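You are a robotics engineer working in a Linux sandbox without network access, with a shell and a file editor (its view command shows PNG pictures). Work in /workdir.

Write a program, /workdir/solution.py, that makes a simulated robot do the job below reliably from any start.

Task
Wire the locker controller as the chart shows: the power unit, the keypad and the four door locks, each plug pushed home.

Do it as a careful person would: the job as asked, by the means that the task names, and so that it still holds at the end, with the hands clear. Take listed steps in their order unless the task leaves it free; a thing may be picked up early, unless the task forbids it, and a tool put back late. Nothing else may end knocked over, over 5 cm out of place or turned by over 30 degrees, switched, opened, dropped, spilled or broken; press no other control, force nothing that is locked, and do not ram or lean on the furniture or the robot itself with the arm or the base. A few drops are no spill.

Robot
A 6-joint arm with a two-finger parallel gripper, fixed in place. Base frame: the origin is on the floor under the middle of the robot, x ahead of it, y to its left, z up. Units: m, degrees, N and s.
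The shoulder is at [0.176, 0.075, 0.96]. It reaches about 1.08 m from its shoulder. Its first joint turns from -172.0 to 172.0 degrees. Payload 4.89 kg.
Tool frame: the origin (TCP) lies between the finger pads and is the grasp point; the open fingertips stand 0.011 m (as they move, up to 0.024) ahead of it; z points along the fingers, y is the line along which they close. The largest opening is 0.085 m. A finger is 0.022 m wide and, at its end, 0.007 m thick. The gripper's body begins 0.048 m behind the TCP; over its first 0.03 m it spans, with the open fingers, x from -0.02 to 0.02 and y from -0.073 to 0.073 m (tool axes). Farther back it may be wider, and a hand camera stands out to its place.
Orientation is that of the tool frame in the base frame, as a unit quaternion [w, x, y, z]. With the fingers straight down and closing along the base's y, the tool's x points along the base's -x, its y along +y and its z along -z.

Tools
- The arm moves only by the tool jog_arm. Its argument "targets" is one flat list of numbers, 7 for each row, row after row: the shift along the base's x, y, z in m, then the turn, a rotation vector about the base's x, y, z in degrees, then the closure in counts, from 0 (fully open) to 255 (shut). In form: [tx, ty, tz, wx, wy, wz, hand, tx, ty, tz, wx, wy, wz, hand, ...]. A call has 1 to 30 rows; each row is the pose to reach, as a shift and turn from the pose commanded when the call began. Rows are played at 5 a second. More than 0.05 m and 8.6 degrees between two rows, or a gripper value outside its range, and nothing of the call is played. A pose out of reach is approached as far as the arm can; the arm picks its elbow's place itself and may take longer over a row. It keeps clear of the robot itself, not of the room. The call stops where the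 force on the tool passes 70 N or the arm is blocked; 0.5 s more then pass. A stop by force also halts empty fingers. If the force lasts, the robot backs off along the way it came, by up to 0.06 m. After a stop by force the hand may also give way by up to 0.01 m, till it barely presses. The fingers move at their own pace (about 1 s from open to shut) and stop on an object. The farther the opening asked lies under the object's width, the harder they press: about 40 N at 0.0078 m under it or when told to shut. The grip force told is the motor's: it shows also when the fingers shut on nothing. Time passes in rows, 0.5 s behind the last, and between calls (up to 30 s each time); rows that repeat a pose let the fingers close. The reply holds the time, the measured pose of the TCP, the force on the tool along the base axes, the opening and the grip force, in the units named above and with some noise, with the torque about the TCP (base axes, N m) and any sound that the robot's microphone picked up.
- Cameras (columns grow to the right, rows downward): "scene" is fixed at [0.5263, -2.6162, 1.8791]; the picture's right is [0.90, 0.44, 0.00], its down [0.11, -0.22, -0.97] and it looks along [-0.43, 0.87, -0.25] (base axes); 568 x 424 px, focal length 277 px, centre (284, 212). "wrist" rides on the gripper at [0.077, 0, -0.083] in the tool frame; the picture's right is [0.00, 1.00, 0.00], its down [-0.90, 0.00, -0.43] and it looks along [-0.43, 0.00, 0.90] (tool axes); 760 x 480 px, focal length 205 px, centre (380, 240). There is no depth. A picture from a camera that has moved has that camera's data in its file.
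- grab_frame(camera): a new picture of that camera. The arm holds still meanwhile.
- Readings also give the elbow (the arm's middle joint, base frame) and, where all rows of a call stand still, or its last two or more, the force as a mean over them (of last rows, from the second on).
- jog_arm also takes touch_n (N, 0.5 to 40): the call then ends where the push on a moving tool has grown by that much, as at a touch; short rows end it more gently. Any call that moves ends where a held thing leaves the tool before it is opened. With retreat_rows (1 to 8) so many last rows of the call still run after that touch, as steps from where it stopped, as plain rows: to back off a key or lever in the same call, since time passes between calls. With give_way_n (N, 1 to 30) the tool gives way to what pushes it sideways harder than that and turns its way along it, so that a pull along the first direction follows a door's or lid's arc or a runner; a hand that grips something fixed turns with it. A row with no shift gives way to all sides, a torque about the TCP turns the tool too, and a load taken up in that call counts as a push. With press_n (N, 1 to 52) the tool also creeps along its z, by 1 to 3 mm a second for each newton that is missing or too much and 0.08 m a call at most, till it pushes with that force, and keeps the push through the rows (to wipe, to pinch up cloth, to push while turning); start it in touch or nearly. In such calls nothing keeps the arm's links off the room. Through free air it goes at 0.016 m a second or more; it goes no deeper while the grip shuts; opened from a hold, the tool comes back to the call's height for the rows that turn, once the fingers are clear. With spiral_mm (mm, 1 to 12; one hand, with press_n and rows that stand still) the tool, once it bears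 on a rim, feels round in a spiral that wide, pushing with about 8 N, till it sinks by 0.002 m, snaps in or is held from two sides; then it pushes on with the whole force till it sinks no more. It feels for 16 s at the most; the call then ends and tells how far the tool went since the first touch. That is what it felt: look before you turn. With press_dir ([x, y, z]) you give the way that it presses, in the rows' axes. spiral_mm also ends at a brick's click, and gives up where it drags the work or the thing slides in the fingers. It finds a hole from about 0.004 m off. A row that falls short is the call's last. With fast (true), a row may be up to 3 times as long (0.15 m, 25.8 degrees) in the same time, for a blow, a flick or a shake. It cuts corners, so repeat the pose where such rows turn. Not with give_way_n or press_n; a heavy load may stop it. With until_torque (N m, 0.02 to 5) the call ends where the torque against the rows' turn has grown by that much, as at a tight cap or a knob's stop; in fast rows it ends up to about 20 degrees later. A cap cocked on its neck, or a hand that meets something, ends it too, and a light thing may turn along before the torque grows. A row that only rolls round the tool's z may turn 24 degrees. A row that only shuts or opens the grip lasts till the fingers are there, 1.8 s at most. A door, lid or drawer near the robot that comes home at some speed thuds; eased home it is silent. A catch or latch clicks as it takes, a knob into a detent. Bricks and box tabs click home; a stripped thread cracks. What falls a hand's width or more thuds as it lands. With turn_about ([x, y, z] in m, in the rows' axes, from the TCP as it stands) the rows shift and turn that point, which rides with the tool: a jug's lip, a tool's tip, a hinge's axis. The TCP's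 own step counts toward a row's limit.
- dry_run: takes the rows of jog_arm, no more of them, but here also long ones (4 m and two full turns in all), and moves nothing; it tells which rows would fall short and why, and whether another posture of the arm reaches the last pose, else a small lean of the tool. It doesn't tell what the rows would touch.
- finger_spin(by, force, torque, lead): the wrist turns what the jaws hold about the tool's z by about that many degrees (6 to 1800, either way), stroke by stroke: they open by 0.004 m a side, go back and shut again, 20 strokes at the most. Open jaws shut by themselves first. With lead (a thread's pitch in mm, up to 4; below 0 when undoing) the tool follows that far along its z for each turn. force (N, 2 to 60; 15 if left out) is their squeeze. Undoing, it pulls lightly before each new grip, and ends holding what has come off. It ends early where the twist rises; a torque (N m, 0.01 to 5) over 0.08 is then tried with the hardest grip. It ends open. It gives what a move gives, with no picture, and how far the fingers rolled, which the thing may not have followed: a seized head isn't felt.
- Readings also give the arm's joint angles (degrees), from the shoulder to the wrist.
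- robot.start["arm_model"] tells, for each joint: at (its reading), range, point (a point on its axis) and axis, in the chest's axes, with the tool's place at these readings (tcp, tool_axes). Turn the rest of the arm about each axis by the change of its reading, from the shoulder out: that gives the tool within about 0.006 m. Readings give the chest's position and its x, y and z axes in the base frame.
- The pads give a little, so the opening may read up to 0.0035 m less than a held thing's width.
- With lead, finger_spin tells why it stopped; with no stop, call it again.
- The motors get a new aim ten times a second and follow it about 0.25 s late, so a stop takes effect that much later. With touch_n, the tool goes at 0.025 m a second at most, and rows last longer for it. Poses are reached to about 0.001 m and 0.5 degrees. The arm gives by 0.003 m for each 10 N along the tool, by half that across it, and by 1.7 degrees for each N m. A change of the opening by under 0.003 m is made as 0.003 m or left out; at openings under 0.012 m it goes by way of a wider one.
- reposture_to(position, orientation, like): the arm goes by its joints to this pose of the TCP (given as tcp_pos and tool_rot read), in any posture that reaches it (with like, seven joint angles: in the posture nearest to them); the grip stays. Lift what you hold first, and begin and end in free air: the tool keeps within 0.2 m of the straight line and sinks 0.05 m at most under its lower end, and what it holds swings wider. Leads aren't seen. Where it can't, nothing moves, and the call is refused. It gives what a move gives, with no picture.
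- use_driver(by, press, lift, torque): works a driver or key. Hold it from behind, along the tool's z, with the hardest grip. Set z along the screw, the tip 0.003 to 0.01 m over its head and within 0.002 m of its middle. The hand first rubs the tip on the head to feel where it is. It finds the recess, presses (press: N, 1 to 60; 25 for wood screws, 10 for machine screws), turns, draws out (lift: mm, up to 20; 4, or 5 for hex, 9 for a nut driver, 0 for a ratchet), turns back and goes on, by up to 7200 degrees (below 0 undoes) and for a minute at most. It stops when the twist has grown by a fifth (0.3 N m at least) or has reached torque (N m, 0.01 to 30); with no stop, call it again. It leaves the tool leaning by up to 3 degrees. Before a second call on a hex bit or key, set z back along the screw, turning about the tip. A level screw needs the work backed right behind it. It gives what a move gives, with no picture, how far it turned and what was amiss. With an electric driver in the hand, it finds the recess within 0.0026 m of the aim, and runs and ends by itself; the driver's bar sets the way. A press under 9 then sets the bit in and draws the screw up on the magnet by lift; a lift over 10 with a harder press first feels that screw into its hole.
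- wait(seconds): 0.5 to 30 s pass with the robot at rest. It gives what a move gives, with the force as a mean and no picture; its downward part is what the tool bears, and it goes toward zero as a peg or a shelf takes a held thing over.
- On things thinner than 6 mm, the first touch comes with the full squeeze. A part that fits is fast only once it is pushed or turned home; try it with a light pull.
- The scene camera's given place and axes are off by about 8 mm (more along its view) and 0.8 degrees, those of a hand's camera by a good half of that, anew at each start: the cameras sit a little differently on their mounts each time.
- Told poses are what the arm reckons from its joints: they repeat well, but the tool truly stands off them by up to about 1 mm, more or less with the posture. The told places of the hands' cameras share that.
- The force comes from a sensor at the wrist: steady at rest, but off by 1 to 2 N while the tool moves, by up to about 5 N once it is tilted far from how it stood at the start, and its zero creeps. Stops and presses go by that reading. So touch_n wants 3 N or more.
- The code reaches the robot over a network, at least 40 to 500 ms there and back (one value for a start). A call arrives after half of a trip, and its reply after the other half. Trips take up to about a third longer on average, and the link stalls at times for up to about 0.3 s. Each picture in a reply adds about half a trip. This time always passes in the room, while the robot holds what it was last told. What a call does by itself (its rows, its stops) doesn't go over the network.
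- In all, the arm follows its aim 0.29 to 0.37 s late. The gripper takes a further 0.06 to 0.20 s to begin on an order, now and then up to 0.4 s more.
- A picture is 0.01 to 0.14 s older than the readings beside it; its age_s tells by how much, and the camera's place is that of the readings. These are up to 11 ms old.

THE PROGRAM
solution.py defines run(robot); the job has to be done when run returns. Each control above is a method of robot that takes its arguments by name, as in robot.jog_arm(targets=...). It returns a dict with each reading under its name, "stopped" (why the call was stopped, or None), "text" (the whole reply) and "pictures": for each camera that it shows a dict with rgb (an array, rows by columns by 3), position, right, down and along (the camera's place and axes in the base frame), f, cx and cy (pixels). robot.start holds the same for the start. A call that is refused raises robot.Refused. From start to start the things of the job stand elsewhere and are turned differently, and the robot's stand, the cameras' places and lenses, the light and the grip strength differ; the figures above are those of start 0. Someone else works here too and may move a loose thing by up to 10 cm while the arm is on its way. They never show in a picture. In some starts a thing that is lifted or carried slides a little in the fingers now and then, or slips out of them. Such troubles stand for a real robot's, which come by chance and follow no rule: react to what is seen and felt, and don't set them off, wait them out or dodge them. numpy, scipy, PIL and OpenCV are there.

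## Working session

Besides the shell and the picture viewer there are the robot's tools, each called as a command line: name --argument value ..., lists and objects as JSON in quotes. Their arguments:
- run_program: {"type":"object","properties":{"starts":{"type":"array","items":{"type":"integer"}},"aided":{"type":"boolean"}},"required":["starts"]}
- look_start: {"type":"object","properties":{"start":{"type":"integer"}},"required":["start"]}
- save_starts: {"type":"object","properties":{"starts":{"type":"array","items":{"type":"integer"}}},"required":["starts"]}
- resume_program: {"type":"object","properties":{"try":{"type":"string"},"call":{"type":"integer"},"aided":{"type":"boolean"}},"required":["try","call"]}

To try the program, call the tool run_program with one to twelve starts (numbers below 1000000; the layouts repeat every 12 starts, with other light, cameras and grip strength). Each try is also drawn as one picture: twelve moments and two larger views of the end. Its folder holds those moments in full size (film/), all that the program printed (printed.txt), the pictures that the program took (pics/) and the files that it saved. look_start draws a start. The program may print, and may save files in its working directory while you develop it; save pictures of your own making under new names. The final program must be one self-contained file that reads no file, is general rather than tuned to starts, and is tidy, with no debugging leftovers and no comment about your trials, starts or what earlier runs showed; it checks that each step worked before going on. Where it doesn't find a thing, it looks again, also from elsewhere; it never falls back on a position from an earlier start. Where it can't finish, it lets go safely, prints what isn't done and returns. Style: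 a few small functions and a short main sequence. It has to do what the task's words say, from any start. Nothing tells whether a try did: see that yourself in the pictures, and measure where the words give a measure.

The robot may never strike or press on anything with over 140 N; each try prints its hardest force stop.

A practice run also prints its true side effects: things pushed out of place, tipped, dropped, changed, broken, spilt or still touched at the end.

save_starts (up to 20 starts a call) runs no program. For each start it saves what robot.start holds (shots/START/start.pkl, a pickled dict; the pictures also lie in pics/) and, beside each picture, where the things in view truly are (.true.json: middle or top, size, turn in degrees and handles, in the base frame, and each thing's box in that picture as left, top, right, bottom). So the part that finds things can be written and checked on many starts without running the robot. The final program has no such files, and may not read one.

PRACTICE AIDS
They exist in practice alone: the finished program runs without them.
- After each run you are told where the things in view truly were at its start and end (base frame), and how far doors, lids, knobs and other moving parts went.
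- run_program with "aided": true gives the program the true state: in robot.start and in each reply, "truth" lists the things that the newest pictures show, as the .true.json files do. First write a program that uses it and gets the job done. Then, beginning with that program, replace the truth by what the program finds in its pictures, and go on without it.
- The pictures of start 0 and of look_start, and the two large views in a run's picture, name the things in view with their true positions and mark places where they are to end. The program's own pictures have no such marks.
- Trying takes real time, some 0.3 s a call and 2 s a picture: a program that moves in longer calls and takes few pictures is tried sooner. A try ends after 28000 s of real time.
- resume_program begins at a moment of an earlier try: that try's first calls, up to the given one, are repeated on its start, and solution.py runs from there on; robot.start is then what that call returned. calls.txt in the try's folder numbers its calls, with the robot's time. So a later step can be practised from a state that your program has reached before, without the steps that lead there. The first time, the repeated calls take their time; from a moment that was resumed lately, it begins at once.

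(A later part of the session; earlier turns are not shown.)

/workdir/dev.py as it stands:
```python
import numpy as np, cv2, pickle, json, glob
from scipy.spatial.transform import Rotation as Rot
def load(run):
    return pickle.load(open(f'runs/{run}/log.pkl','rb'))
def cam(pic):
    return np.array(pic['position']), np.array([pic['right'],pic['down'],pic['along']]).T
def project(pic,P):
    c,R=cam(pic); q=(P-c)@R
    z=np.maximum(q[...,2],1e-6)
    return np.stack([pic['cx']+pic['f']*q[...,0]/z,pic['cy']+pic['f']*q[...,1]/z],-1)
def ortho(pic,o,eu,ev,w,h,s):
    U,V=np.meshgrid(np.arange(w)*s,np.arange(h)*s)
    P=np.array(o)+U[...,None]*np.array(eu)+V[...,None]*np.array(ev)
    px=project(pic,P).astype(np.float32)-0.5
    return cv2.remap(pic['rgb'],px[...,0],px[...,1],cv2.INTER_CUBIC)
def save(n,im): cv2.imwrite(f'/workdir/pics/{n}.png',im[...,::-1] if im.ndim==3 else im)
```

```bash
cd /workdir && cat part3.py
```

```text
# ---------------------------------------------------------------- arm

SHUT, AJAR = 255, 182
FULL_STRETCH = 0.814
WRIST_RANGE = 170
GIVE = 0.0003


class Arm:
    """The robot, moved and read in the bench frame."""

    def __init__(self, robot):
        self.robot, self.reading = robot, robot.start
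        self.bench, self.mount, self.closure = np.eye(4), np.zeros(6), SHUT
        self.sounds = ""

    def tool(self):
        matrix = pose(self.reading["tcp_pos"])
        matrix[:3, :3] = Rotation.from_quat(np.roll(self.reading["tool_rot"], -1)).as_matrix()
        return inv(self.bench) @ matrix

    def force(self):
        return np.array(self.reading["contact_force"]) @ self.bench[:3, :3]

    def look(self):
        picture = self.robot.grab_frame(camera="wrist")["pictures"]["wrist"]
        return tinted(view_of(picture).moved(inv(self.bench), twist(self.mount)))

    def posture(self, tool):
        """At this tool pose: the span from shoulder to wrist (m) and the last joint's angle."""
        tool = self.bench @ tool
        wrist = tool[:3, 3] - 0.2421 * tool[:3, 2] - (0.06, 0, 0.96)
        turn = np.arctan2(wrist[1], wrist[0]) - np.arcsin(0.134 / max(norm(wrist[:2]), 0.134))
        side = np.array([-np.sin(turn), np.cos(turn), 0])
        link = np.cross(tool[:3, 2], side)
        link /= norm(link)
        return norm(wrist - 0.134 * side - 0.1 * link), heading((tool[:3, 1] @ side, tool[:3, 1] @ link))

    def in_reach(self, tool):
        """The pose, drawn toward the robot and turned off the wrist's stop as far as needed."""
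        inward = (inv(self.bench)[:3, 3] - tool[:3, 3]) * (1, 1, 0)
        while self.posture(tool)[0] > FULL_STRETCH:
            tool = pose(0.0005 * inward / norm(inward)) @ tool
        angle = self.posture(tool)[1]
        return turned(tool, tool[:3, 3], angle - np.clip(angle, -WRIST_RANGE, WRIST_RANGE))

    def play(self, poses, **options):
        """Runs through tool poses in one call. True if nothing stopped it."""
        start = self.bench @ self.tool()
        rows = []
        for goal in self.bench @ np.array(poses):
            turn = Rotation.from_matrix(goal[:3, :3] @ start[:3, :3].T).as_rotvec(degrees=True)
            rows += [*(goal[:3, 3] - start[:3, 3]), *turn, self.closure]
        self.reading = self.robot.jog_arm(targets=[float(value) for value in rows], **options)
        self.sounds += self.reading["text"].partition("heard:")[2].partition("\n")[0]
        if self.reading["stopped"] and not (options.get("touch_n", 0) > 20 and "as much as was asked" in self.reading["stopped"]): log("   stopped:", self.reading["stopped"][:100], self.force().round(1), options, "call", self.robot.n)  # DEV
        return not self.reading["stopped"]

    def move(self, goal, step=0.04, **options):
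        """Goes straight to a pose, turning the way that the wrist allows."""
        start, goal = self.tool(), self.in_reach(goal)
        first, last = (Rotation.from_matrix((end @ hand((0, 0, 0)))[:3, :3]).as_euler("ZYX", degrees=True)
                       for end in (start, goal))
        turn = last - first
        turn[0] += 360 * round((self.posture(start)[1] - self.posture(goal)[1] - turn[0]) / 360)
        shift = goal[:3, 3] - start[:3, 3]
        count = int(max(norm(shift) / step, abs(turn).sum() / 8)) + 1
        path = [self.in_reach(pose(start[:3, 3] + part * shift, *(first + part * turn)) @ hand((0, 0, 0)))
                for part in np.arange(1, count + 1) / count]
        return all(self.play(path[k:k + 18] + path[k:k + 18][-1:] * 2, **options) for k in range(0, count, 18))

    def settle(self, goal, **options):
        """Moves, then takes out what is left of the error."""
        for _ in range(3):
            if not self.move(goal, **options):
                return False
            if norm(self.tool()[:3, 3] - goal[:3, 3]) < 0.0005:
                break
        return True

    def shift(self, vector, **options):
        return self.move(pose(vector) @ self.tool(), **options)

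    def grip(self, closure):
        """Sets the fingers and returns their opening."""
        self.closure = closure
        self.play([self.tool()] * 4)
        return self.reading["opening"]

    def relax(self, rest):
        """Gives way until the force is back at its resting value."""
        for _ in range(5):
            load = self.force() - rest
            if norm(load) < 4:
                break
            self.play([pose(0.8 * GIVE * load * (1, 0.5, 0.5)) @ self.tool()] * 3)


def vantage(target, yaw, lean, distance):
    """The hand pose that shows target at this distance from the camera, clear of the fingers."""
    return hand(target, yaw, lean) @ pose((0.3 * distance - 0.076, 0, 0.083 - 0.954 * distance))


# ---------------------------------------------------------------- looking round

class Stuck(Exception):
    """The job can't go on."""


def find_bench(arm):
    for bearing in (0, 45, -45, 90, -90):
        arm.move(pose(yaw=bearing) @ hand((0.55, 0, 1.15), 0, 20))
        bench = find_controller(arm.look())
        if bench is not None:
            arm.move(bench @ hand((-0.05, 0, 0.26), 0, 20))
            bench = find_controller(arm.look())
        if bench is not None:
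            return bench
    raise Stuck("the controller was not found")


def measure_sockets(arm):
    """Sets the bench frame and the camera's mount, and returns each socket's place."""
    sockets = np.array([(0, y, SOCKET_HEIGHT) for y, _ in SOCKETS.values()])
    views = []
    for distance in (0.17, 0.15, 0.19):
        for y, yaw, lean in ((0, 0, 20), (0.04, -40, 35), (0, 0, 52), (-0.04, 40, 35), (0.2, 35, 35), (0.35, 35, 40),
                             (0.33, -15, 35), (0.2, -20, 40), (-0.2, 15, 40), (-0.2, -35, 35), (-0.32, -15, 45),
                             (-0.38, -45, 45)):
            arm.move(vantage((0, y, SOCKET_HEIGHT), yaw, lean, distance))
            views.append(arm.look().moved(after=inv(twist(arm.mount))))
        for reach in (0.015, 0.008, 0.003):
            sockets, arm.mount, support = adjust(views, sockets, arm.mount, reach)
        log("support", support, "mount", (arm.mount * 1000).round(1))  # DEV
        if support.min() >= 2:
            frame = row_frame(sockets)
            arm.bench = arm.bench @ frame
            log("sockets", (apply(inv(frame), sockets) * 1000).round(1).tolist(), "bench", arm.bench[:3, 3].round(4), heading(arm.bench[:, 0]))  # DEV
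            return {name: np.array([0, y, SOCKET_HEIGHT]) for name, y in zip(SOCKETS, apply(inv(frame), sockets)[:, 1])}
    raise Stuck("not all sockets were found")


def study_chart(arm):
    """The controller socket of each lock. Two readings have to agree."""
    readings = []
    for x, y, z in ((0.10, -0.10, 0.28), (0.10, -0.06, 0.26), (0.06, -0.12, 0.27), (0.04, 0.0, 0.30), (0.08, -0.18, 0.30)):
        arm.move(hand((x, y, z), 0, 55))
        letters = read_chart(arm.look())
        log("chart", letters)  # DEV
        if letters and letters in readings:
            return {f"lock {number}": letter for number, letter in enumerate(letters, 1)}
        readings.append(letters)
    raise Stuck("the chart could not be read")


def distinct(plugs):
    """The plugs, best first, each only once."""
    kept = []
    for plug in sorted(plugs, key=lambda plug: -plug.score):
        if all(plug.colour != other.colour or norm(plug.pose[:3, 3] - other.pose[:3, 3]) > 0.022 for other in kept):
            kept.append(plug)
    return kept


def scan(arm, wanted):
    """The loose plugs of each colour, from left to right. wanted tells how many there should be."""
    plugs = []
    for x, stations in ((-0.16, (0.32, 0, -0.32)), (-0.24, (0.5, 0.16, -0.16, -0.5)), (-0.08, (0.5, 0.16, -0.16, -0.5))):
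        missing = [colour for colour in wanted if sum(plug.colour == colour for plug in plugs) < wanted[colour]]
        for y in stations[::1 if arm.tool()[1, 3] > 0 else -1] if missing else ():
            arm.move(vantage((x + 0.09, y, 0), 0, 0, 0.32))
            view = arm.look()
            for colour in missing:
                plugs = distinct(plugs + find_plugs(view, colour, (x, y), 0.24))
    best = {colour: [plug for plug in plugs if plug.colour == colour][:count] for colour, count in wanted.items()}
    return {colour: sorted(found, key=lambda plug: -plug.pose[1, 3]) for colour, found in best.items()}


def gap_at(arm, colour, socket):
    """The gap between a socket's face and the plug in it, or None if it is empty."""
    arm.move(vantage(seat(socket)[:3, 3], 0, 0, 0.17))
    view = arm.look()
    plug = max((fit_plug([view], colour, seat(socket, gap), (0.004, 0.002, 0, 0, 0, 0.05), (1.6, 0.8), pin=False)
                for gap in (0, 0.005, 0.01)), key=lambda plug: plug.score)
    log("  seated?", show_rel(inv(seat(socket)) @ plug.pose), round(plug.score, 2), round(filled(view, colour, plug.pose), 2), "truth", true_rel(arm, Plug(colour, seat(socket), 1)))  # DEV
    return -plug.pose[0, 3] - BODY[0] / 2 if plug.score > 0.25 and filled(view, colour, plug.pose) > 0.5 else None


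# ---------------------------------------------------------------- handling

def hand_outline():
    """Points on the outside of the hand and its camera in the tool frame, with the fingers ajar."""
    profile = np.array([(0.011, 0.012, 0.0235), (0.011, 0.0195, 0.0235), (0.011, 0.02, -0.012),
                        (0.0135, 0.045, -0.025), (0.0135, 0.067, -0.07)])
    edge = np.vstack([np.linspace(start, end, 7) for start, end in zip(profile, profile[1:])])
    return np.vstack([edge * (x, y, 1) for x in (-1, 0, 1) for y in (-1, 1)] + [box((0.036, 0.05, 0.036), (0.08, 0, -0.088))])


HAND_OUTLINE = hand_outline()


def clearance(tool, taken):
    """How far the hand stays from the bench, the devices and the plugs in the taken sockets."""
    x, y, z = apply(tool, HAND_OUTLINE).T
    gaps = [z + 0.0015, np.maximum(-x, z - DEVICE_HEIGHT)]
    return np.min(gaps + [np.max([TAIL - BODY[0] / 2 - x, abs(y - socket[1]) - 0.008, z - 0.04], axis=0) for socket in taken])


def hold(lean, roll=0.0):
    """The tool's pose in the frame of the plug that it holds. The fingertips pass over cords on the bench."""
    sine, cosine = np.sin(np.radians(lean)), np.cos(np.radians(lean))
    tips = 0.0045 + 0.0001 * abs(roll) - BODY[2] / 2
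    return hand((-0.002 - 0.0185 * sine, 0, tips + 0.0235 * cosine + 0.011 * sine), 0, lean)


def seat(socket, gap=0.0, slant=0.0):
    """A plug's pose with this gap between its body and the socket's face, slanted about the socket's mouth."""
    return pose(socket, slant, 0, slant) @ pose((-BODY[0] / 2 - gap, 0, 0))


def slant_for(arm, socket, grasp):
    """The least slant, within the socket's play, at which the arm can push a plug home. None if there is none."""
    return next((slant for slant in (0, 1, -1, 2, -2, 3, -3, 4, -4)
                 if arm.posture(seat(socket, -0.012, slant) @ grasp)[0] < FULL_STRETCH - 0.003), None)


def plan_grasp(arm, plug, socket, taken):
    """The tool's pose for taking a plug, and how it then sits in the plug's frame."""
    options = []
    for lean in (0, 5, 10, 16, 22, 28, 34, 40, 46):
        slant = slant_for(arm, socket, hold(lean))
        stretch = arm.posture(seat(socket, -0.012) @ hold(lean))[0]
        for roll in (0, 5, -5, 10, -10, 15, -15, 20, -20):
            tool = plug.pose @ pose(roll=roll) @ hold(lean, roll)
            trouble = max(0.003 - clearance(tool, taken), 0) + max(arm.posture(tool)[0] - 0.805, 0)
            cost = 1e4 * trouble + (20 if slant is None else 200 * max(stretch - 0.795, 0)) + 0.3 * abs(roll)
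            options.append((cost + 0.02 * abs(lean - 10), tool, hold(lean, roll), lean, roll))
    log("  plan", [round(v, 1) for v in np.array(min(options, key=lambda option: option[0]), object)[[0, 3, 4]]])  # DEV
    return min(options, key=lambda option: option[0])[1:3]


def close_look(arm, plug, socket, taken):
    """The plug's present pose from two pictures close by, or None."""
    views = []
    for _ in range(3):
        hover = pose((0, 0, 0.06)) @ plan_grasp(arm, plug, socket, taken)[0]
        across = plug.pose[:3, 1] * -np.sign(plug.pose[:3, 1] @ (plug.pose[:3, 3] - inv(arm.bench)[:3, 3]))
        arm.move(pose(0 * across if views else 0.07 * across + (0, 0, 0.025)) @ hover)
        view = arm.look()
        seen = find_plugs(view, plug.colour, plug.pose[:2, 3], 0.13)
        if not seen:
            return None
        before, plug = plug, min(seen, key=lambda other: norm(other.pose[:3, 3] - plug.pose[:3, 3]))
        log("  look", show(plug), "truth", true_rel(arm, plug))  # DEV
        if views and norm(plug.pose[:3, 3] - before.pose[:3, 3]) < 0.02:
            plug = fit_plug([views[-1], view], plug.colour, plug.pose, (0.005, 0.005, 0.003, 0, 0.05, 0.1), (1.6, 0.8))
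            log("  both", show(plug), show_rel(pose((0, 0, -0.0075)) @ plug.pose), round(filled(view, plug.colour, plug.pose), 2), "truth", true_rel(arm, plug))  # DEV
            return plug
        views = [] if views else [view]
    return None


def pick(arm, plug, socket, taken):
    """Takes a plug up from the bench. Returns the tool's pose in the plug's frame, or None."""
    tool, grasp = plan_grasp(arm, plug, socket, taken)
    if clearance(tool, taken) < 0 or arm.posture(tool)[0] > FULL_STRETCH:
        log("  no way to grasp")  # DEV
        return None
    tool = arm.in_reach(tool)
    arm.move(pose((0, 0, 0.045)) @ tool)
    if arm.move(pose((0, 0, 0.002)) @ tool, step=0.004, touch_n=8) and arm.settle(tool):
        width = arm.grip(SHUT)
        log("  width", width, arm.force().round(1))  # DEV
        if width > 0.013 and arm.shift((0, 0, 0.04), touch_n=10):
            log("  lifted", arm.reading["opening"])  # DEV
            return grasp
    let_go(arm)
    return None


def let_go(arm):
    arm.grip(AJAR)
    arm.move(pose((0, 0, max(0.1 - arm.tool()[2, 3], 0.03))) @ arm.tool(), step=0.02)


def holding(arm):
    return abs(arm.reading["opening"] - BODY[1]) < 0.0006


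def push_in(arm, colour, grasp, socket, slant):
    """One try at pushing the held plug home. True once it has snapped in."""
    pin = pin_of(colour)[0]
    arm.settle(seat(socket, pin + 0.004, slant) @ grasp)
    rest = arm.force()
    arm.sounds = ""
    for depth, force in ((0.012, 22), (0.022, 28)):
        goal = seat(socket, -depth, slant) @ grasp
        steps = np.arange(0.0015, goal[0, 3] - arm.tool()[0, 3], 0.0015)
        arm.play([pose(step * seat(socket, 0, slant)[:3, 0]) @ arm.tool() for step in steps], touch_n=force)
        gap = -(arm.tool() @ inv(grasp))[0, 3] - BODY[0] / 2
        log("  push", show_rel(inv(seat(socket)) @ arm.tool() @ inv(grasp)), (arm.force() - rest).round(1), arm.sounds)  # DEV
        if "snap" in arm.sounds or gap > pin - 0.0015:
            break
    arm.relax(rest)
    log("  relaxed", show_rel(inv(seat(socket)) @ arm.tool() @ inv(grasp)), (arm.force() - rest).round(1))  # DEV
    if "snap" not in arm.sounds:
        arm.move(seat(socket, pin + 0.006, slant) @ grasp, step=0.005)
    return "snap" in arm.sounds


def insert(arm, colour, grasp, socket):
    """Carries the held plug to its socket and pushes it home, feeling round the mouth if it does not enter."""
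    slant = slant_for(arm, socket, grasp)
    if slant is None or not (holding(arm) or colour == "black"):
        return False
    front = seat(socket, pin_of(colour)[0] + 0.012, slant) @ grasp
    if not (arm.move(pose((-0.015, 0, 0.025)) @ front, touch_n=12) and arm.move(front, touch_n=12)):
        return False
    arm.look()  # DEV
    log("  standoff", slant, arm.reading["opening"], "truth", true_rel(arm, Plug(colour, arm.tool() @ inv(grasp), 1)), np.round(arm.posture(arm.tool()), 3))  # DEV
    for y, z in ((0, 0), (0, 0.0025), (0, -0.0025), (0.0012, 0), (-0.0012, 0), (0, 0.005)):
        if arm.reading["opening"] < 0.013:
            return False
        if push_in(arm, colour, grasp, socket + (0, y, z), slant):
            return True
    return False


def clear_spot(view, colour, wish):
    """The place near wish where a plug can lie clear of the other leads."""
    step = 0.004
    points = grid(np.arange(-0.22, -0.06, step), wish[1] + np.arange(-0.1, 0.1, step), 0.004)
    busy = view.sample(points, sum(view.shares[other] for other in TINTS if other != colour)) > 0.5
    room = step * ndimage.distance_transform_edt(np.pad(~busy, 1))[1:-1, 1:-1]
    merit = np.minimum(room, 0.028) - 0.15 * norm(points[..., :2] - wish[:2], axis=-1)
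    return points[np.unravel_index(merit.argmax(), merit.shape)][:2]


def put_down(arm, colour, grasp, socket):
    """Lays the held plug on a free spot in front of its socket."""
    wish = np.array([-0.11, 0.8 * socket[1], 0.06])
    arm.move(pose((-0.05, wish[1], 0.075)) @ grasp, touch_n=12)
    spot = pose([*clear_spot(arm.look(), colour, wish), BODY[2] / 2])
    log("  put down at", spot[:2, 3].round(3))  # DEV
    arm.move(pose((0, 0, 0.04)) @ spot @ grasp, touch_n=12)
    arm.move(spot @ grasp, step=0.004, touch_n=6)


def connect(arm, plug, socket, taken):
    """Takes a loose plug to its socket. True if it went home."""
    arm.closure = AJAR
    arm.move(pose((0, 0, 0.12)) @ plan_grasp(arm, plug, socket, taken)[0])
    plug = close_look(arm, plug, socket, taken)
    grasp = pick(arm, plug, socket, taken) if plug else None
    if grasp is None:
        return False
    home = insert(arm, plug.colour, grasp, socket)
    if not home and arm.reading["opening"] > 0.013:
        put_down(arm, plug.colour, grasp, socket)
    let_go(arm)
    return home


# ---------------------------------------------------------------- the job

def share_out(chart, loose, sockets):
    """Each lead's two sockets from left to right, in the order of the task. Locks get the leads nearest to them."""
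    pairs = [("power unit", "POWER"), ("keypad", "KEYS"), *chart.items()]
    pairs = [sorted(pair, key=lambda name: -sockets[name][1]) for pair in pairs]
    middles = [np.mean([plug.pose[1, 3] for plug in loose[colour]] or 0) for colour in COLOURED]
    distances = np.subtract.outer(middles, [np.mean([sockets[name][1] for name in pair]) for pair in pairs[2:]])
    order = linear_sum_assignment(distances ** 2)[1]
    return {"black": pairs[0], "white": pairs[1], **{colour: pairs[2 + k] for colour, k in zip(COLOURED, order)}}


def next_plug(loose, links, sockets, seated, failures):
    """The loose plug, and its socket, whose cord will then lie over the fewest other plugs."""
    options = []
    for rank, (colour, names) in enumerate(links.items()):
        free = [name for name in names if name not in seated]
        for index, plug in enumerate(loose.get(colour, [])):
            name = free[index] if len(loose[colour]) == len(free) else min(
                free, key=lambda name: abs(sockets[name][1] - plug.pose[1, 3]))
            mate = [other.pose[:2, 3] for other in loose[colour] if other is not plug]
            start, end = (sockets[end][:2] for end in sorted(names, key=lambda end: end != name))
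            route = [start, start - (0.08, 0)] + (mate or [(start + end) / 2 - (0.12, 0), end - (0.08, 0)])
            cord = np.vstack([np.linspace(a, b, 20) for a, b in zip(route, route[1:])])
            risk = sum(np.exp(-(norm(cord - other.pose[:2, 3], axis=1).min() / 0.035) ** 2)
                       for others in loose.values() for other in others if other.colour != colour)
            drag = max(norm(start - mate[0]) - 0.34, 0) if mate else 0
            early = len(free) == 1 and any(end not in seated for ends in list(links.values())[:min(rank, 2)] for end in ends)
            cost = risk + 3 * drag - 2 * plug.pose[0, 3] + 0.2 * min(rank, 2) + 2 * early + failures[name]
            options.append((cost, plug, name))
    return min(options, key=lambda option: option[0])[1:] if options else (None, None)


def wire(arm, chart, sockets, seated):
    loose = scan(arm, dict.fromkeys(TINTS, 2))
    links, failures = share_out(chart, loose, sockets), Counter()
    log(links)  # DEV
    while len(seated) < len(SOCKETS) and sum(failures.values()) < 8:
        plug, name = next_plug(loose, links, sockets, seated, failures)
        if plug is None:
            raise Stuck("no loose plug is in sight")
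        log("#", name, show(plug), "call", arm.robot.n, "of", sum(map(len, loose.values())))  # DEV
        if connect(arm, plug, sockets[name], [sockets[other] for other in seated]):
            seated[name] = plug.colour
            gap_at(arm, plug.colour, sockets[name])
        else:
            failures[name] += 1
            log("  FAILED")  # DEV
        loose = scan(arm, Counter(colour for colour, names in links.items() for name in names if name not in seated))
    for name, colour in seated.items():
        gap_at(arm, colour, sockets[name])


def run(robot):
    robot = Recorder(robot)  # DEV
    arm, seated = Arm(robot), {}
    try:
        arm.bench = find_bench(arm)
        chart = study_chart(arm)
        arm.move(hand((-0.05, 0, 0.2), 0, 20))
        sockets = measure_sockets(arm)
        robot.note(bench=arm.bench, mount=arm.mount, sockets=sockets)  # DEV
        wire(arm, chart, sockets, seated)
    except Stuck as trouble:
        print("Not done:", trouble)
    finally:  # DEV
        scan(arm, {}); arm.move(vantage((-0.07, 0, 0), 0, 0, 0.36)); arm.look(); robot.save(); print("seated", len(seated))  # DEV
```

```bash
cd /workdir && cat debug.py build.py lg.py rec.py; ls runs | tail -30
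```

```text
import pickle
LOG = []
def log(*a):
    LOG.append(" ".join(map(str, a)))
def show(p):
    return f"{p.colour}({p.pose[0,3]*1000:.0f},{p.pose[1,3]*1000:.0f},{heading(p.pose[:,0]):.0f}d s{p.score:.2f})"
def show_rel(m):
    e = Rotation.from_matrix(m[:3, :3]).as_euler("ZYX", degrees=True)
    return f"[{m[0,3]*1000:.1f} {m[1,3]*1000:.1f} {m[2,3]*1000:.1f} y{e[0]:.1f} p{e[1]:.1f} r{e[2]:.1f}]"
def odd_text(arm):
    skip = ("clock", "tcp_pos", "tool_rot", "contact_force", "mean force", "torque", "opening", "finger_force", "joint", "elbow", "chest")
    return " | ".join(l for l in arm.reading["text"].split("\n") if not l.startswith(skip))
def true_rel(arm, plug):
    T = [t for t in arm.robot.truth if t["name"] == plug.colour + " plug"]
    if not T: return "-"
    m = inv(arm.bench @ plug.pose)
    t = min(T, key=lambda t: norm(apply(m, t["centre"])))
    e = apply(m, t["centre"]) * 1000 - ({"black": -1, "white": -1.5}.get(plug.colour, 0.5) + 1, 0, 0)
    return f"[{e[0]:.1f} {e[1]:.1f} {e[2]:.1f} y{(t['yaw'] + 90 - heading((arm.bench @ plug.pose)[:, 0]) + 180) % 360 - 180:.0f} t{t.get('tilt', 0)}]"
class Recorder:
    def __init__(s, robot):
        s.r, s.start, s.Refused, s.truth, s.shots, s.last, s.info, s.n = robot, robot.start, robot.Refused, [], [], robot.start, {}, 0
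    def jog_arm(s, **k):
        s.n += 1; s.last = s.r.jog_arm(**k)
        if "heard" in s.last["text"] and "heard: snap\n" not in s.last["text"] + "\n": log("   heard", s.last["text"].partition("heard:")[2][:60].split("\n")[0], "call", s.n)
        return s.last
    def wait(s, **k):
        s.n += 1; s.last = s.r.wait(**k); return s.last
    def grab_frame(s, **k):
        s.n += 1; r = s.r.grab_frame(**k); s.truth = r.get("truth", [])
        import sys
        pic = dict(r["pictures"]["wrist"]); pic["rgb"] = cv2.imencode(".png", pic["rgb"])[1]
        s.shots.append(dict(call=s.n, where=sys._getframe(2).f_code.co_name, line=len(LOG), pic=pic, truth=s.truth,
                            reading={k: v for k, v in s.last.items() if k not in ("pictures", "truth", "arm_model")}))
        return r
    def note(s, **k): s.info.update(k)
    def save(s): open("log.txt", "w").write("\n".join(LOG) + "\n"); print("failures", sum("FAILED" in l for l in LOG)); pickle.dump(dict(s.info, shots=s.shots, log=LOG), open("rec.pkl", "wb"))
import sys,re
s=''.join(open(f'/workdir/part{k}.py').read() for k in (1,2,3))
if 'final' in sys.argv:
    s=''.join(l for l in s.splitlines(True) if not l.rstrip().endswith('# DEV'))
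else:
    s+=open('/workdir/debug.py').read()
    for a in sys.argv[1:]: s+='\n'+open(a).read()
open('/workdir/solution.py','w').write(s); compile(s,'s','exec'); print(len(s.splitlines()),'lines')
import sys,re
def blocks(run):
    t=open(f'/workdir/runs/{run}/log.txt').read().replace('np.float64','').replace('stopped in row','row').replace('the force on the tool changed by as much as was asked; the commanded pose now lies ','touch ').replace(' p0.0 r0.0','')
    out=[]
    for b in re.split(r'\n(?=#)',t):
        L=[l for i,l in enumerate(b.split('\n')) if not l.startswith('  plan') or not any(x.startswith('  plan') for x in b.split('\n')[i+1:])]
        out.append('\n'.join(L))
    return out
if __name__=='__main__':
    mode=sys.argv[1]
    for run in sys.argv[2:]:
        print('==',run); B=blocks(run)[1:]
        for b in B:
            odd='FAILED' in b or b.count('relaxed')>1 or 'heard' in b or 'stopped' in b
            if mode=='a' or mode=='f' and odd: print(b if b is not B[-1] else b.split('  seated?')[0])
            elif mode=='s': print(b.split('\n')[0],'FAILED' if 'FAILED' in b else '')
import pickle,sys,numpy as np,cv2
exec(open('/workdir/part1.py').read()+open('/workdir/part2.py').read()+open('/workdir/part3.py').read()+open('/workdir/debug.py').read())
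from dev import save
class Shot(dict):
    def __missing__(s,k):
        s['view']=tinted(s['raw']); return s['view']
def rec(run):
    R=pickle.load(open(f'/workdir/runs/{run}/rec.pkl','rb'))
    R['shots']=[Shot(s) for s in R['shots']]
    for s in R['shots']:
        s['pic']=dict(s['pic'],rgb=cv2.imdecode(s['pic']['rgb'],1))
        if 'bench' in R:
            Bi=inv(R['bench']); s['raw']=view_of(s['pic']).moved(Bi,twist(R['mount']))
            m=pose(s['reading']['tcp_pos']); m[:3,:3]=Rotation.from_quat(np.roll(s['reading']['tool_rot'],-1)).as_matrix(); s['tool']=Bi@m
            s['plugs']=[]
            for t in s['truth']:
                if t['name'].endswith(' plug'):
                    c=t['name'].split()[0]
                    s['plugs'].append(Plug(c,pose(apply(Bi,t['centre']),t['yaw']+90-heading(R['bench'][:,0]))@pose((-{"black":-1,"white":-1.5}.get(c,0.5)/1000,0,0)),t.get('tilt',90)))
    return R
def sheet(ims,cols,name):
    ims=list(ims)+[ims[0]*0]*(-len(ims)%cols)
    save(name,np.vstack([np.hstack(ims[k:k+cols]) for k in range(0,len(ims),cols)]))
def upright(s,crop=(130,630,0,330),k=1.0):
    im=cv2.resize(np.ascontiguousarray(s['pic']['rgb'][crop[2]:crop[3],crop[0]:crop[1]][::-1,::-1]),None,fx=k,fy=k,interpolation=cv2.INTER_CUBIC)
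    cv2.putText(im,f"{s['call']} {s['where']}",(4,16),0,0.55,(255,0,255),2); return im
if __name__=='__main__':
    if len(sys.argv)==2:
        R=rec(sys.argv[1]); print(' '.join(f"{s['call']}{s['where'][:2]}" for s in R['shots']))
    else:
        ims=[]
        for a in sys.argv[1:]:
            if '_' in a: R=rec(a); S={s['call']:s for s in R['shots']}
            else: ims.append(upright(S[int(a)] if int(a)>0 else R['shots'][int(a)]))
        sheet(ims,3,'v')
004_start0
004_start6
004_start8
005_start0
005_start8
006_start0
006_start8
007_start0
008_start0
009_start0
009_start1
009_start10
009_start11
009_start2
009_start3
009_start4
009_start5
009_start6
009_start7
009_start8
009_start9
010_start1
010_start10
010_start4
011_start0
011_start1
011_start10
011_start4
011_start7
011_start9
```

```bash
cd /workdir && python3 lg.py f 011_start4 011_start9 | cut -c1-200; python3 rec.py 011_start9; python3 rec.py 011_start4
```

```text
== 011_start4
# power unit black(-41,390,69d s0.84) call 104 of 10
  look black(-40,390,69d s0.75) truth [-0.5 -0.4 -0.2 y0 t90]
  look black(-40,390,69d s0.66) truth [-0.3 -0.6 -0.2 y-0 t90]
  both black(-40,390,69d s0.70) [-40.4 389.9 0.3 y69.3 p-1.4 r-0.0] 1.0 truth [-0.3 -0.6 -0.5 y-0 t90]
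  plan [0.0, 10, 0]
  width 0.016 [ 0.1  0.3 -0.4]
  lifted 0.016
  standoff 0 0.016 truth [0.4 -0.9 0.1 y0 t88] [ 0.456 -9.894]
  push [-8.9 -0.4 0.3 y0.4 p0.8 r-0.2] [-0.3  0.1  0.1] 
  relaxed [-8.9 -0.4 0.3 y0.4 p0.8 r-0.2] [-0.3  0.1  0.1]
  push [-4.7 -0.5 -1.3 y-0.3 p0.6 r-0.1] [-0.8  0.6 -2.5] 
  push [-1.1 -0.4 -1.4 y-0.1 p0.8 r0.2] [-4.5  1.1 -0.1]  snap
  relaxed [-1.1 -0.4 -1.7 y-0.1 p-0.1 r0.3] [-1.1  0.2 -3.2]
  seated? [-0.6 0.0 0.0 y0.7] 0.68 1.0 truth [-0.5 -0.9 0.3 y0 t89]
# keypad white(-38,-435,-88d s0.92) call 164 of 8
  look white(-38,-435,-89d s0.87) truth [1.3 -0.0 -0.2 y0 t90]
  look white(-38,-435,-89d s0.90) truth [1.4 -0.3 -0.2 y-0 t90]
  both white(-38,-435,-89d s0.89) [-38.0 -435.4 -0.6 y-88.7 p0.6 r-0.0] 1.0 truth [0.9 -0.4 0.4 y-0 t90]
  plan [(5.0), 28, 10]
  width 0.0168 [ 1.6 -2.3  1.4]
  lifted 0.0168
  put down at [-0.112 -0.311]
  FAILED
# KEYS white(-38,-22,88d s0.94) call 188 of 8
  look white(-38,-23,88d s0.91) truth [-0.1 -0.1 -0.2 y-1 t90]
  look white(-38,-23,88d s0.92) truth [-0.3 -0.3 -0.2 y-1 t90]
  both white(-38,-23,88d s0.91) [-38.4 -23.1 0.4 y87.8 p-0.7 r-0.0] 1.0 truth [0.0 -0.3 -0.6 y-1 t90]
  plan [1.5, 10, -5]
  width 0.0163 [-0.1  0.6 -0.4]
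  lifted 0.0163
  standoff 0 0.0163 truth [0.4 -0.3 0.6 y1 t89] [  0.617 -48.857]
  push [-6.9 -0.4 0.1 y-0.4 p0.6 r-0.1] [-1.7 -2.4 -0.5] 
  relaxed [-6.9 -0.4 0.1 y-0.4 p0.6 r-0.1] [-1.7 -2.4 -0.5]
  push [-8.9 0.5 -1.0 y0.0 p0.8 r0.1] [-0.5  0.1  0.2] 
  relaxed [-8.9 0.5 -1.0 y0.0 p0.8 r0.1] [-0.5  0.1  0.2]
  push [-9.4 0.6 0.3 y-0.3 p0.8 r0.3] [-1.8  0.3 -0.2] 
  relaxed [-9.4 0.6 0.3 y-0.3 p0.8 r0.3] [-1.8  0.3 -0.2]
  push [-9.3 0.0 -0.2 y0.5 p1.0 r0.1] [-1.3  0.4 -0.1] 
  relaxed [-9.3 0.0 -0.2 y0.5 p1.0 r0.1] [-1.3  0.4 -0.1]
  push [-6.7 0.4 0.1 y0.0 p0.7 r-0.1] [-1.5 -0.1 -0.6] 
  relaxed [-6.7 0.4 0.1 y0.0 p0.7 r-0.1] [-1.5 -0.1 -0.6]
  push [-9.2 0.8 0.2 y-0.1 p0.6 r0.3] [-1.3 -0.4  0.1] 
  relaxed [-9.2 0.8 0.2 y-0.1 p0.6 r0.3] [-1.3 -0.4  0.1]
  put down at [-0.116 -0.08 ]
  FAILED
# lock 3 green(-82,-245,-75d s0.50) call 388 of 3
  plan [0.0, 10, 0]
  FAILED
# lock 3 green(-81,-245,-75d s0.49) call 429 of 2
  plan [0.0, 10, 0]
  FAILED
# C blue(-203,-112,61d s0.91) call 438 of 2
  look blue(-203,-113,62d s0.63) truth [-0.3 -0.0 -0.2 y-1 t90]
  look blue(-203,-113,62d s0.68) truth [0.0 0.1 -0.2 y-1 t90]
  both blue(-203,-113,62d s0.66) [-203.1 -112.9 -0.5 y62.0 p-1.9 r-0.0] 1.0 truth [-0.6 0.1 0.2 y-1 t90]
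  plan [0.0, 10, 0]
  width 0.016 [ 0.5  0.8 -0.2]
  lifted 0.016
  standoff 0 0.016 truth [-0.2 -1.0 0.6 y0 t88] [  0.567 -44.767]
  push [-3.9 -0.7 0.5 y-0.2 p0.3 r0.2] [-1.6  1.3  1.2] 
  push [-3.4 -0.7 0.6 y-0.1 p0.5 r0.4] [-2.5  1.   2. ] 
  relaxed [-3.4 -0.7 0.6 y-0.1 p0.5 r0.4] [-2.5  1.   2. ]
  push [-5.2 -0.8 -1.7 y0.3 p0.9 r0.2] [-0.7 -0.1 -2. ] 
  push [-3.6 -0.5 -1.6 y0.0 p1.0 r0.1] [ 0.1 -3.1 -3.7] 
  relaxed [-3.8 -0.6 -1.9 y0.3 p0.1 r-0.1] [-0.8 -0.4 -2.7]
  push [-12.5 -0.4 -0.3 y-0.1 p0.4 r0.1] [-0.9  0.4  0.2] 
  relaxed [-12.5 -0.4 -0.3 y-0.1 p0.4 r0.1] [-0.9  0.4  0.2]
  push [-5.2 -1.3 1.3 y-0.6 p0.4 r-0.2] [-2.1 -2.   0.9] 
  push [-4.1 -1.2 1.0 y-0.4 p0.3 r0.0] [-2.8 -1.6  0.6] 
  relaxed [-4.1 -1.2 1.0 y-0.4 p0.3 r0.0] [-2.8 -1.6  0.6]
  push [-4.8 0.8 1.1 y0.2 p0.3 r0.1] [-1.1  1.2  1.8] 
  push [-4.2 0.9 1.1 y0.1 p0.6 r0.1] [-1.1  0.1  2.4] 
  relaxed [-4.2 0.9 1.1 y0.1 p0.6 r0.1] [-1.1  0.1  2.4]
  push [-12.6 -0.3 -0.2 y0.0 p0.4 r0.1] [-1.2  0.1 -0.1] 
  relaxed [-12.6 -0.3 -0.2 y0.0 p0.4 r0.1] [-1.2  0.1 -0.1]
  put down at [-0.14  -0.004]
  FAILED
   heard  thud call 493
# lock 3 green(-86,-251,101d s0.49) call 526 of 1
  look green(-86,-244,100d s0.43) truth [-4.6 -4.7 -0.2 y-169 t90]
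  plan [0.0, 10, 0]
  FAILED
# lock 3 green(-86,-250,100d s0.53) call 537 of 1
  plan [0.0, 10, 0]
  FAILED
# lock 3 green(-86,-250,100d s0.51) call 546 of 1
  look green(-86,-245,100d s0.43) truth [-3.9 -5.1 -0.2 y-169 t90]
  plan [0.0, 10, 0]
  FAILED

== 011_start9
# power unit black(-99,405,75d s0.87) call 232 of 7
  look black(-98,405,75d s0.77) truth [-0.0 0.7 -0.2 y1 t90]
  look black(-99,405,75d s0.74) truth [0.2 0.6 -0.2 y0 t90]
  both black(-99,405,75d s0.75) [-98.5 405.2 0.2 y75.1 p-0.8 r0.0] 1.0 truth [0.2 0.6 -0.4 y0 t90]
  plan [0.0, 10, 0]
  width 0.0161 [ 1.3 -0.2  0.3]
  lifted 0.0161
  standoff 0 0.0161 truth [-1.3 0.3 0.6 y1 t89] [  0.402 -16.386]
  push [-7.8 0.3 -0.3 y-0.3 p0.4 r0.2] [-2.2 -0.4  1. ] 
  relaxed [-7.8 0.3 -0.3 y-0.3 p0.4 r0.2] [-2.2 -0.4  1. ]
  push [-2.5 0.1 -1.8 y-0.3 p0.7 r0.0] [ 1.2 -1.1 -2.8] 
  push [0.0 -0.2 -1.8 y-0.2 p0.6 r0.1] [-4.6  0.6 -2.3]  snap
  relaxed [-0.0 -0.2 -2.0 y-0.2 p-0.0 r0.2] [-0.8  0.3 -2.6]
  seated? [-1.7 0.4 0.0 y0.5] 0.45 1.0 truth [-0.9 0.7 0.3 y0 t89]
# C green(-25,-60,31d s0.65) call 312 of 5
  plan [1.5, 10, -5]
  FAILED
# lock 2 red(-35,365,75d s0.73) call 365 of 4
  look red(-35,365,75d s0.64) truth [0.1 1.0 -0.2 y0 t90]
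  look red(-36,365,75d s0.67) truth [0.5 0.8 -0.2 y0 t90]
  both red(-36,365,76d s0.66) [-35.7 364.9 0.3 y75.5 p-2.2 r-0.0] 1.0 truth [0.4 0.8 -0.6 y-0 t90]
  plan [1.5, 10, -5]
  width 0.0164 [ 0.4 -0.3  0.2]
   stopped: row 2: touch [ 0.8  0.1 -1.4] {'touch_n': 10} call 377
  FAILED
# lock 2 red(-35,366,76d s0.71) call 412 of 3
  look red(-35,366,75d s0.64) truth [0.4 0.4 -0.2 y1 t90]
  look red(-35,366,75d s0.62) truth [0.9 -0.2 -0.2 y0 t90]
  both red(-36,366,75d s0.61) [-35.5 365.7 1.2 y75.4 p-2.1 r-0.0] 1.0 truth [1.2 -0.3 -1.5 y-0 t90]
  plan [1.5, 10, -5]
  width 0.0164 [ 0.8 -0.4 -0.6]
   stopped: row 2: touch [-0.2  0.5 -0.9] {'touch_n': 10} call 422
  FAILED
# C green(-25,-60,31d s0.66) call 446 of 3
  plan [1.5, 10, -5]
  FAILED
# C green(-26,-60,-140d s0.51) call 501 of 2
  plan [(90.4), 16, 5]
  FAILED
# lock 2 red(-70,242,62d s0.70) call 528 of 2
  look red(-70,243,67d s0.69) truth [0.2 0.5 -0.2 y0 t90]
  look red(-71,242,66d s0.62) truth [0.9 0.5 -0.2 y1 t90]
  both red(-71,242,67d s0.65) [-70.5 242.4 0.1 y67.1 p-2.8 r-0.0] 1.0 truth [0.5 0.4 -0.4 y0 t90]
  plan [0.0, 10, 0]
  width 0.0161 [ 0.4 -0.6  0.7]
  lifted 0.0161
   stopped: row 11: the force on the tool changed by as much as was asked; the commanded pose now lie [ 0.   5.9 -2.9] {'touch_n': 12} call 539
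   stopped: row 1: touch [ 0.3  8.2 -4.8] {'touch_n': 12} call 540
  put down at [-0.112  0.152]
   stopped: row 1: touch [ 2.7  8.9 -4.6] {'touch_n': 12} call 542
   stopped: row 5: touch [ 3.7  7.3 -2.8] {'touch_n': 6} call 543
  FAILED
# C green(-26,-61,-140d s0.54) call 567 of 2
  plan [(86.8), 16, 5]
  FAILED
# lock 2 red(-58,186,38d s0.58) call 594 of 2
  plan [0.0, 10, 0]
  FAILED

2fi 4fi 6st 8st 10st 12st 14st 17me 19me 21me 23me 25me 27me 29me 31me 33me 35me 37me 39me 41sc 43sc 45sc 47sc 49sc 51sc 53sc 55sc 57sc 59sc 61sc 64cl 66cl 75in 83ga 85sc 87sc 89sc 91sc 93sc 95sc 97sc 99sc 101sc 103sc 105sc 108cl 110cl 118in 126ga 128sc 130sc 132sc 134sc 136sc 138sc 140sc 142sc 144sc 146sc 148sc 152cl 154cl 164in 172ga 174sc 176sc 178sc 181cl 183cl 193in 199ga 201sc 203sc 205sc 208cl 210cl 218in 226ga 228sc 230sc 232sc 235cl 237cl 247in 262ga 264sc 266sc 268sc 271cl 273cl 282in 290ga 292sc 294sc 296sc 298sc 300sc 302sc 304sc 306sc 308sc 310sc 312sc 315cl 317sc 319sc 321sc 323sc 325sc 327sc 329sc 331sc 333sc 335sc 337sc 340cl 342cl 351in 359ga 361sc 363sc 365sc 368cl 370cl 381sc 383sc 385sc 388cl 390cl 400in 406ga 408sc 410sc 412sc 415cl 417cl 426sc 428sc 430sc 432sc 434sc 436sc 438sc 440sc 442sc 444sc 446sc 449cl 451sc 453sc 455sc 458cl 460cl 469in 479ga 481sc 483sc 485sc 487sc 489sc 491sc 493sc 495sc 497sc 499sc 501sc 505cl 508sc 510sc 512sc 514sc 516sc 518sc 520sc 522sc 524sc 526sc 528sc 531cl 533cl 541pu 547sc 549sc 551sc 553sc 555sc 557sc 559sc 561sc 563sc 565sc 567sc 571cl 574sc 576sc 578sc 580sc 582sc 584sc 586sc 588sc 590sc 592sc 594sc 597cl 599sc 601sc 603sc 605sc 607sc 609sc 611sc 613sc 615sc 617sc 619sc 621ga 623ga 625ga 627ga 629ga 631ga 633ga 635ga 637ga 639ga 641ru
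2fi 4fi 6st 8st 11me 13me 15me 17me 19me 21me 23me 25me 27me 29me 31me 33me 35sc 37sc 39sc 41sc 43sc 45sc 47sc 51cl 53cl 61in 70ga 72sc 74sc 76sc 79cl 81cl 89in 98ga 100sc 102sc 104sc 107cl 109cl 117in 131ga 133sc 135sc 137sc 140cl 142cl 151in 158ga 160sc 162sc 164sc 168cl 170cl 178pu 184sc 186sc 188sc 191cl 193cl 203in 235pu 241sc 243sc 245sc 248cl 250cl 260in 266ga 268sc 270sc 272sc 275cl 277cl 287in 293ga 295sc 297sc 299sc 302cl 304cl 314in 323ga 325sc 327sc 329sc 332cl 334cl 343in 351ga 353sc 355sc 357sc 360cl 362cl 372in 382ga 384sc 386sc 388sc 391cl 393sc 395sc 397sc 401cl 403cl 414in 423ga 425sc 427sc 429sc 432cl 434sc 436sc 438sc 441cl 443cl 453in 488pu 494sc 496sc 498sc 501cl 503cl 513in 520ga 522sc 524sc 526sc 529cl 531cl 533sc 535sc 537sc 540cl 542sc 544sc 546sc 549cl 551cl 553sc 555sc 557sc 559ga 561ga 563ga 565ga 567ga 569ga 571ga 573ga 575ga 577ga 579ga 581ru
```

View /workdir/start0/pics/000_scene.png

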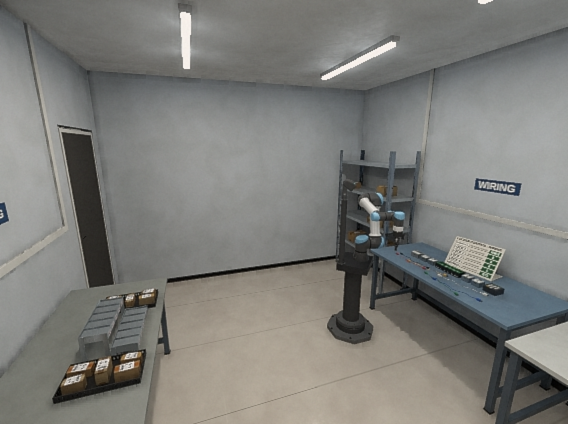

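```bash
cd /workdir && python3 rec.py 011_start9 41 43 45 315 370 449 533 541 641 && python3 lg.py s 011_start9 011_start4
```

```text
== 011_start9
# POWER black(-58,64,-86d s0.88) call 61 of 11 
# KEYS white(-76,-12,94d s0.95) call 105 of 10 
# lock 4 green(-166,-445,-108d s0.93) call 148 of 10 
# lock 1 yellow(-183,489,98d s0.89) call 178 of 9 
# lock 3 blue(-143,-348,-85d s0.84) call 205 of 8 
# power unit black(-99,405,75d s0.87) call 232 of 7 
# keypad white(-45,-384,-58d s0.96) call 268 of 6 
# C green(-25,-60,31d s0.65) call 312 of 5 FAILED
# B yellow(-121,92,-50d s0.92) call 337 of 5 
# lock 2 red(-35,365,75d s0.73) call 365 of 4 FAILED
# A blue(-187,34,70d s0.91) call 385 of 4 
# lock 2 red(-35,366,76d s0.71) call 412 of 3 FAILED
# C green(-25,-60,31d s0.66) call 446 of 3 FAILED
# D red(-131,5,-105d s0.89) call 455 of 3 
# C green(-26,-60,-140d s0.51) call 501 of 2 FAILED
# lock 2 red(-70,242,62d s0.70) call 528 of 2 FAILED
# C green(-26,-61,-140d s0.54) call 567 of 2 FAILED
# lock 2 red(-58,186,38d s0.58) call 594 of 2 FAILED
== 011_start4
# lock 1 yellow(-161,501,81d s0.85) call 47 of 12 
# POWER black(-30,18,-91d s0.86) call 76 of 11 
# power unit black(-41,390,69d s0.84) call 104 of 10 
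# lock 4 blue(-150,-518,-82d s0.77) call 137 of 9 
# keypad white(-38,-435,-88d s0.92) call 164 of 8 FAILED
# KEYS white(-38,-22,88d s0.94) call 188 of 8 FAILED
# KEYS white(-106,-65,35d s0.86) call 245 of 8 
# A green(-94,57,94d s0.75) call 272 of 7 
# lock 2 red(-183,340,104d s0.89) call 299 of 6 
# keypad white(-117,-356,-18d s0.96) call 329 of 5 
# D red(-92,-26,-54d s0.86) call 357 of 4 
# lock 3 green(-82,-245,-75d s0.50) call 388 of 3 FAILED
# B yellow(-232,13,-155d s0.93) call 397 of 3 
# lock 3 green(-81,-245,-75d s0.49) call 429 of 2 FAILED
# C blue(-203,-112,61d s0.91) call 438 of 2 FAILED
# C blue(-100,-59,16d s0.76) call 498 of 2 
# lock 3 green(-86,-251,101d s0.49) call 526 of 1 FAILED
# lock 3 green(-86,-250,100d s0.53) call 537 of 1 FAILED
# lock 3 green(-86,-250,100d s0.51) call 546 of 1 FAILED
```

View /workdir/pics/v.png

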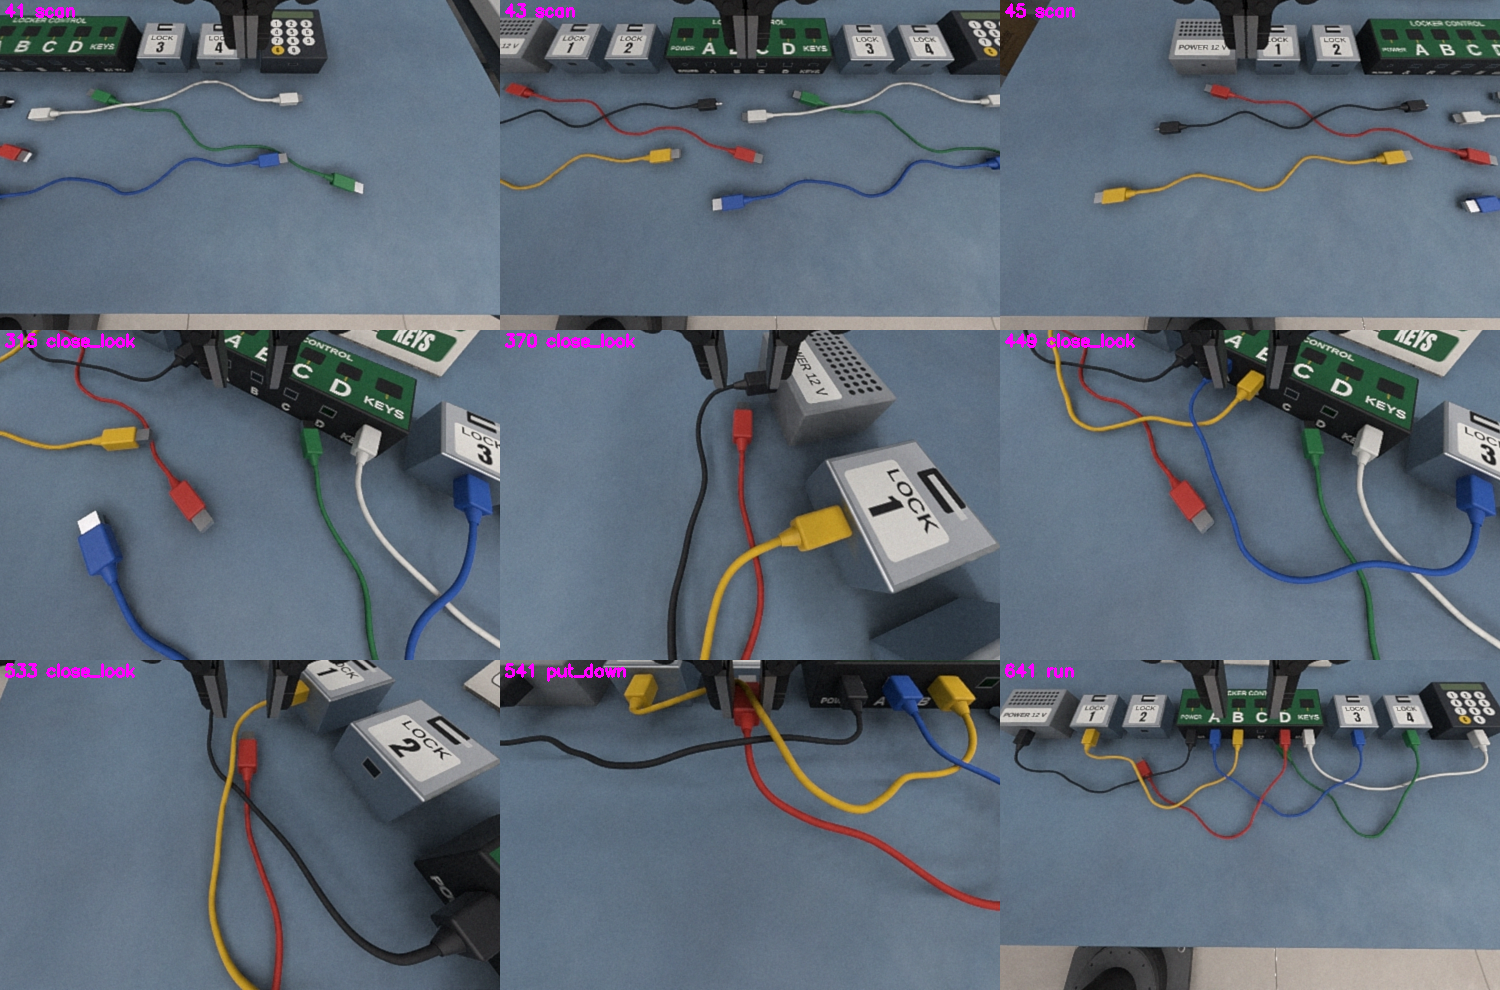

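```bash
cd /workdir && python3 rec.py 011_start4 37 386 391 488 496 501 529 531 581
```

```text
(no output)
```

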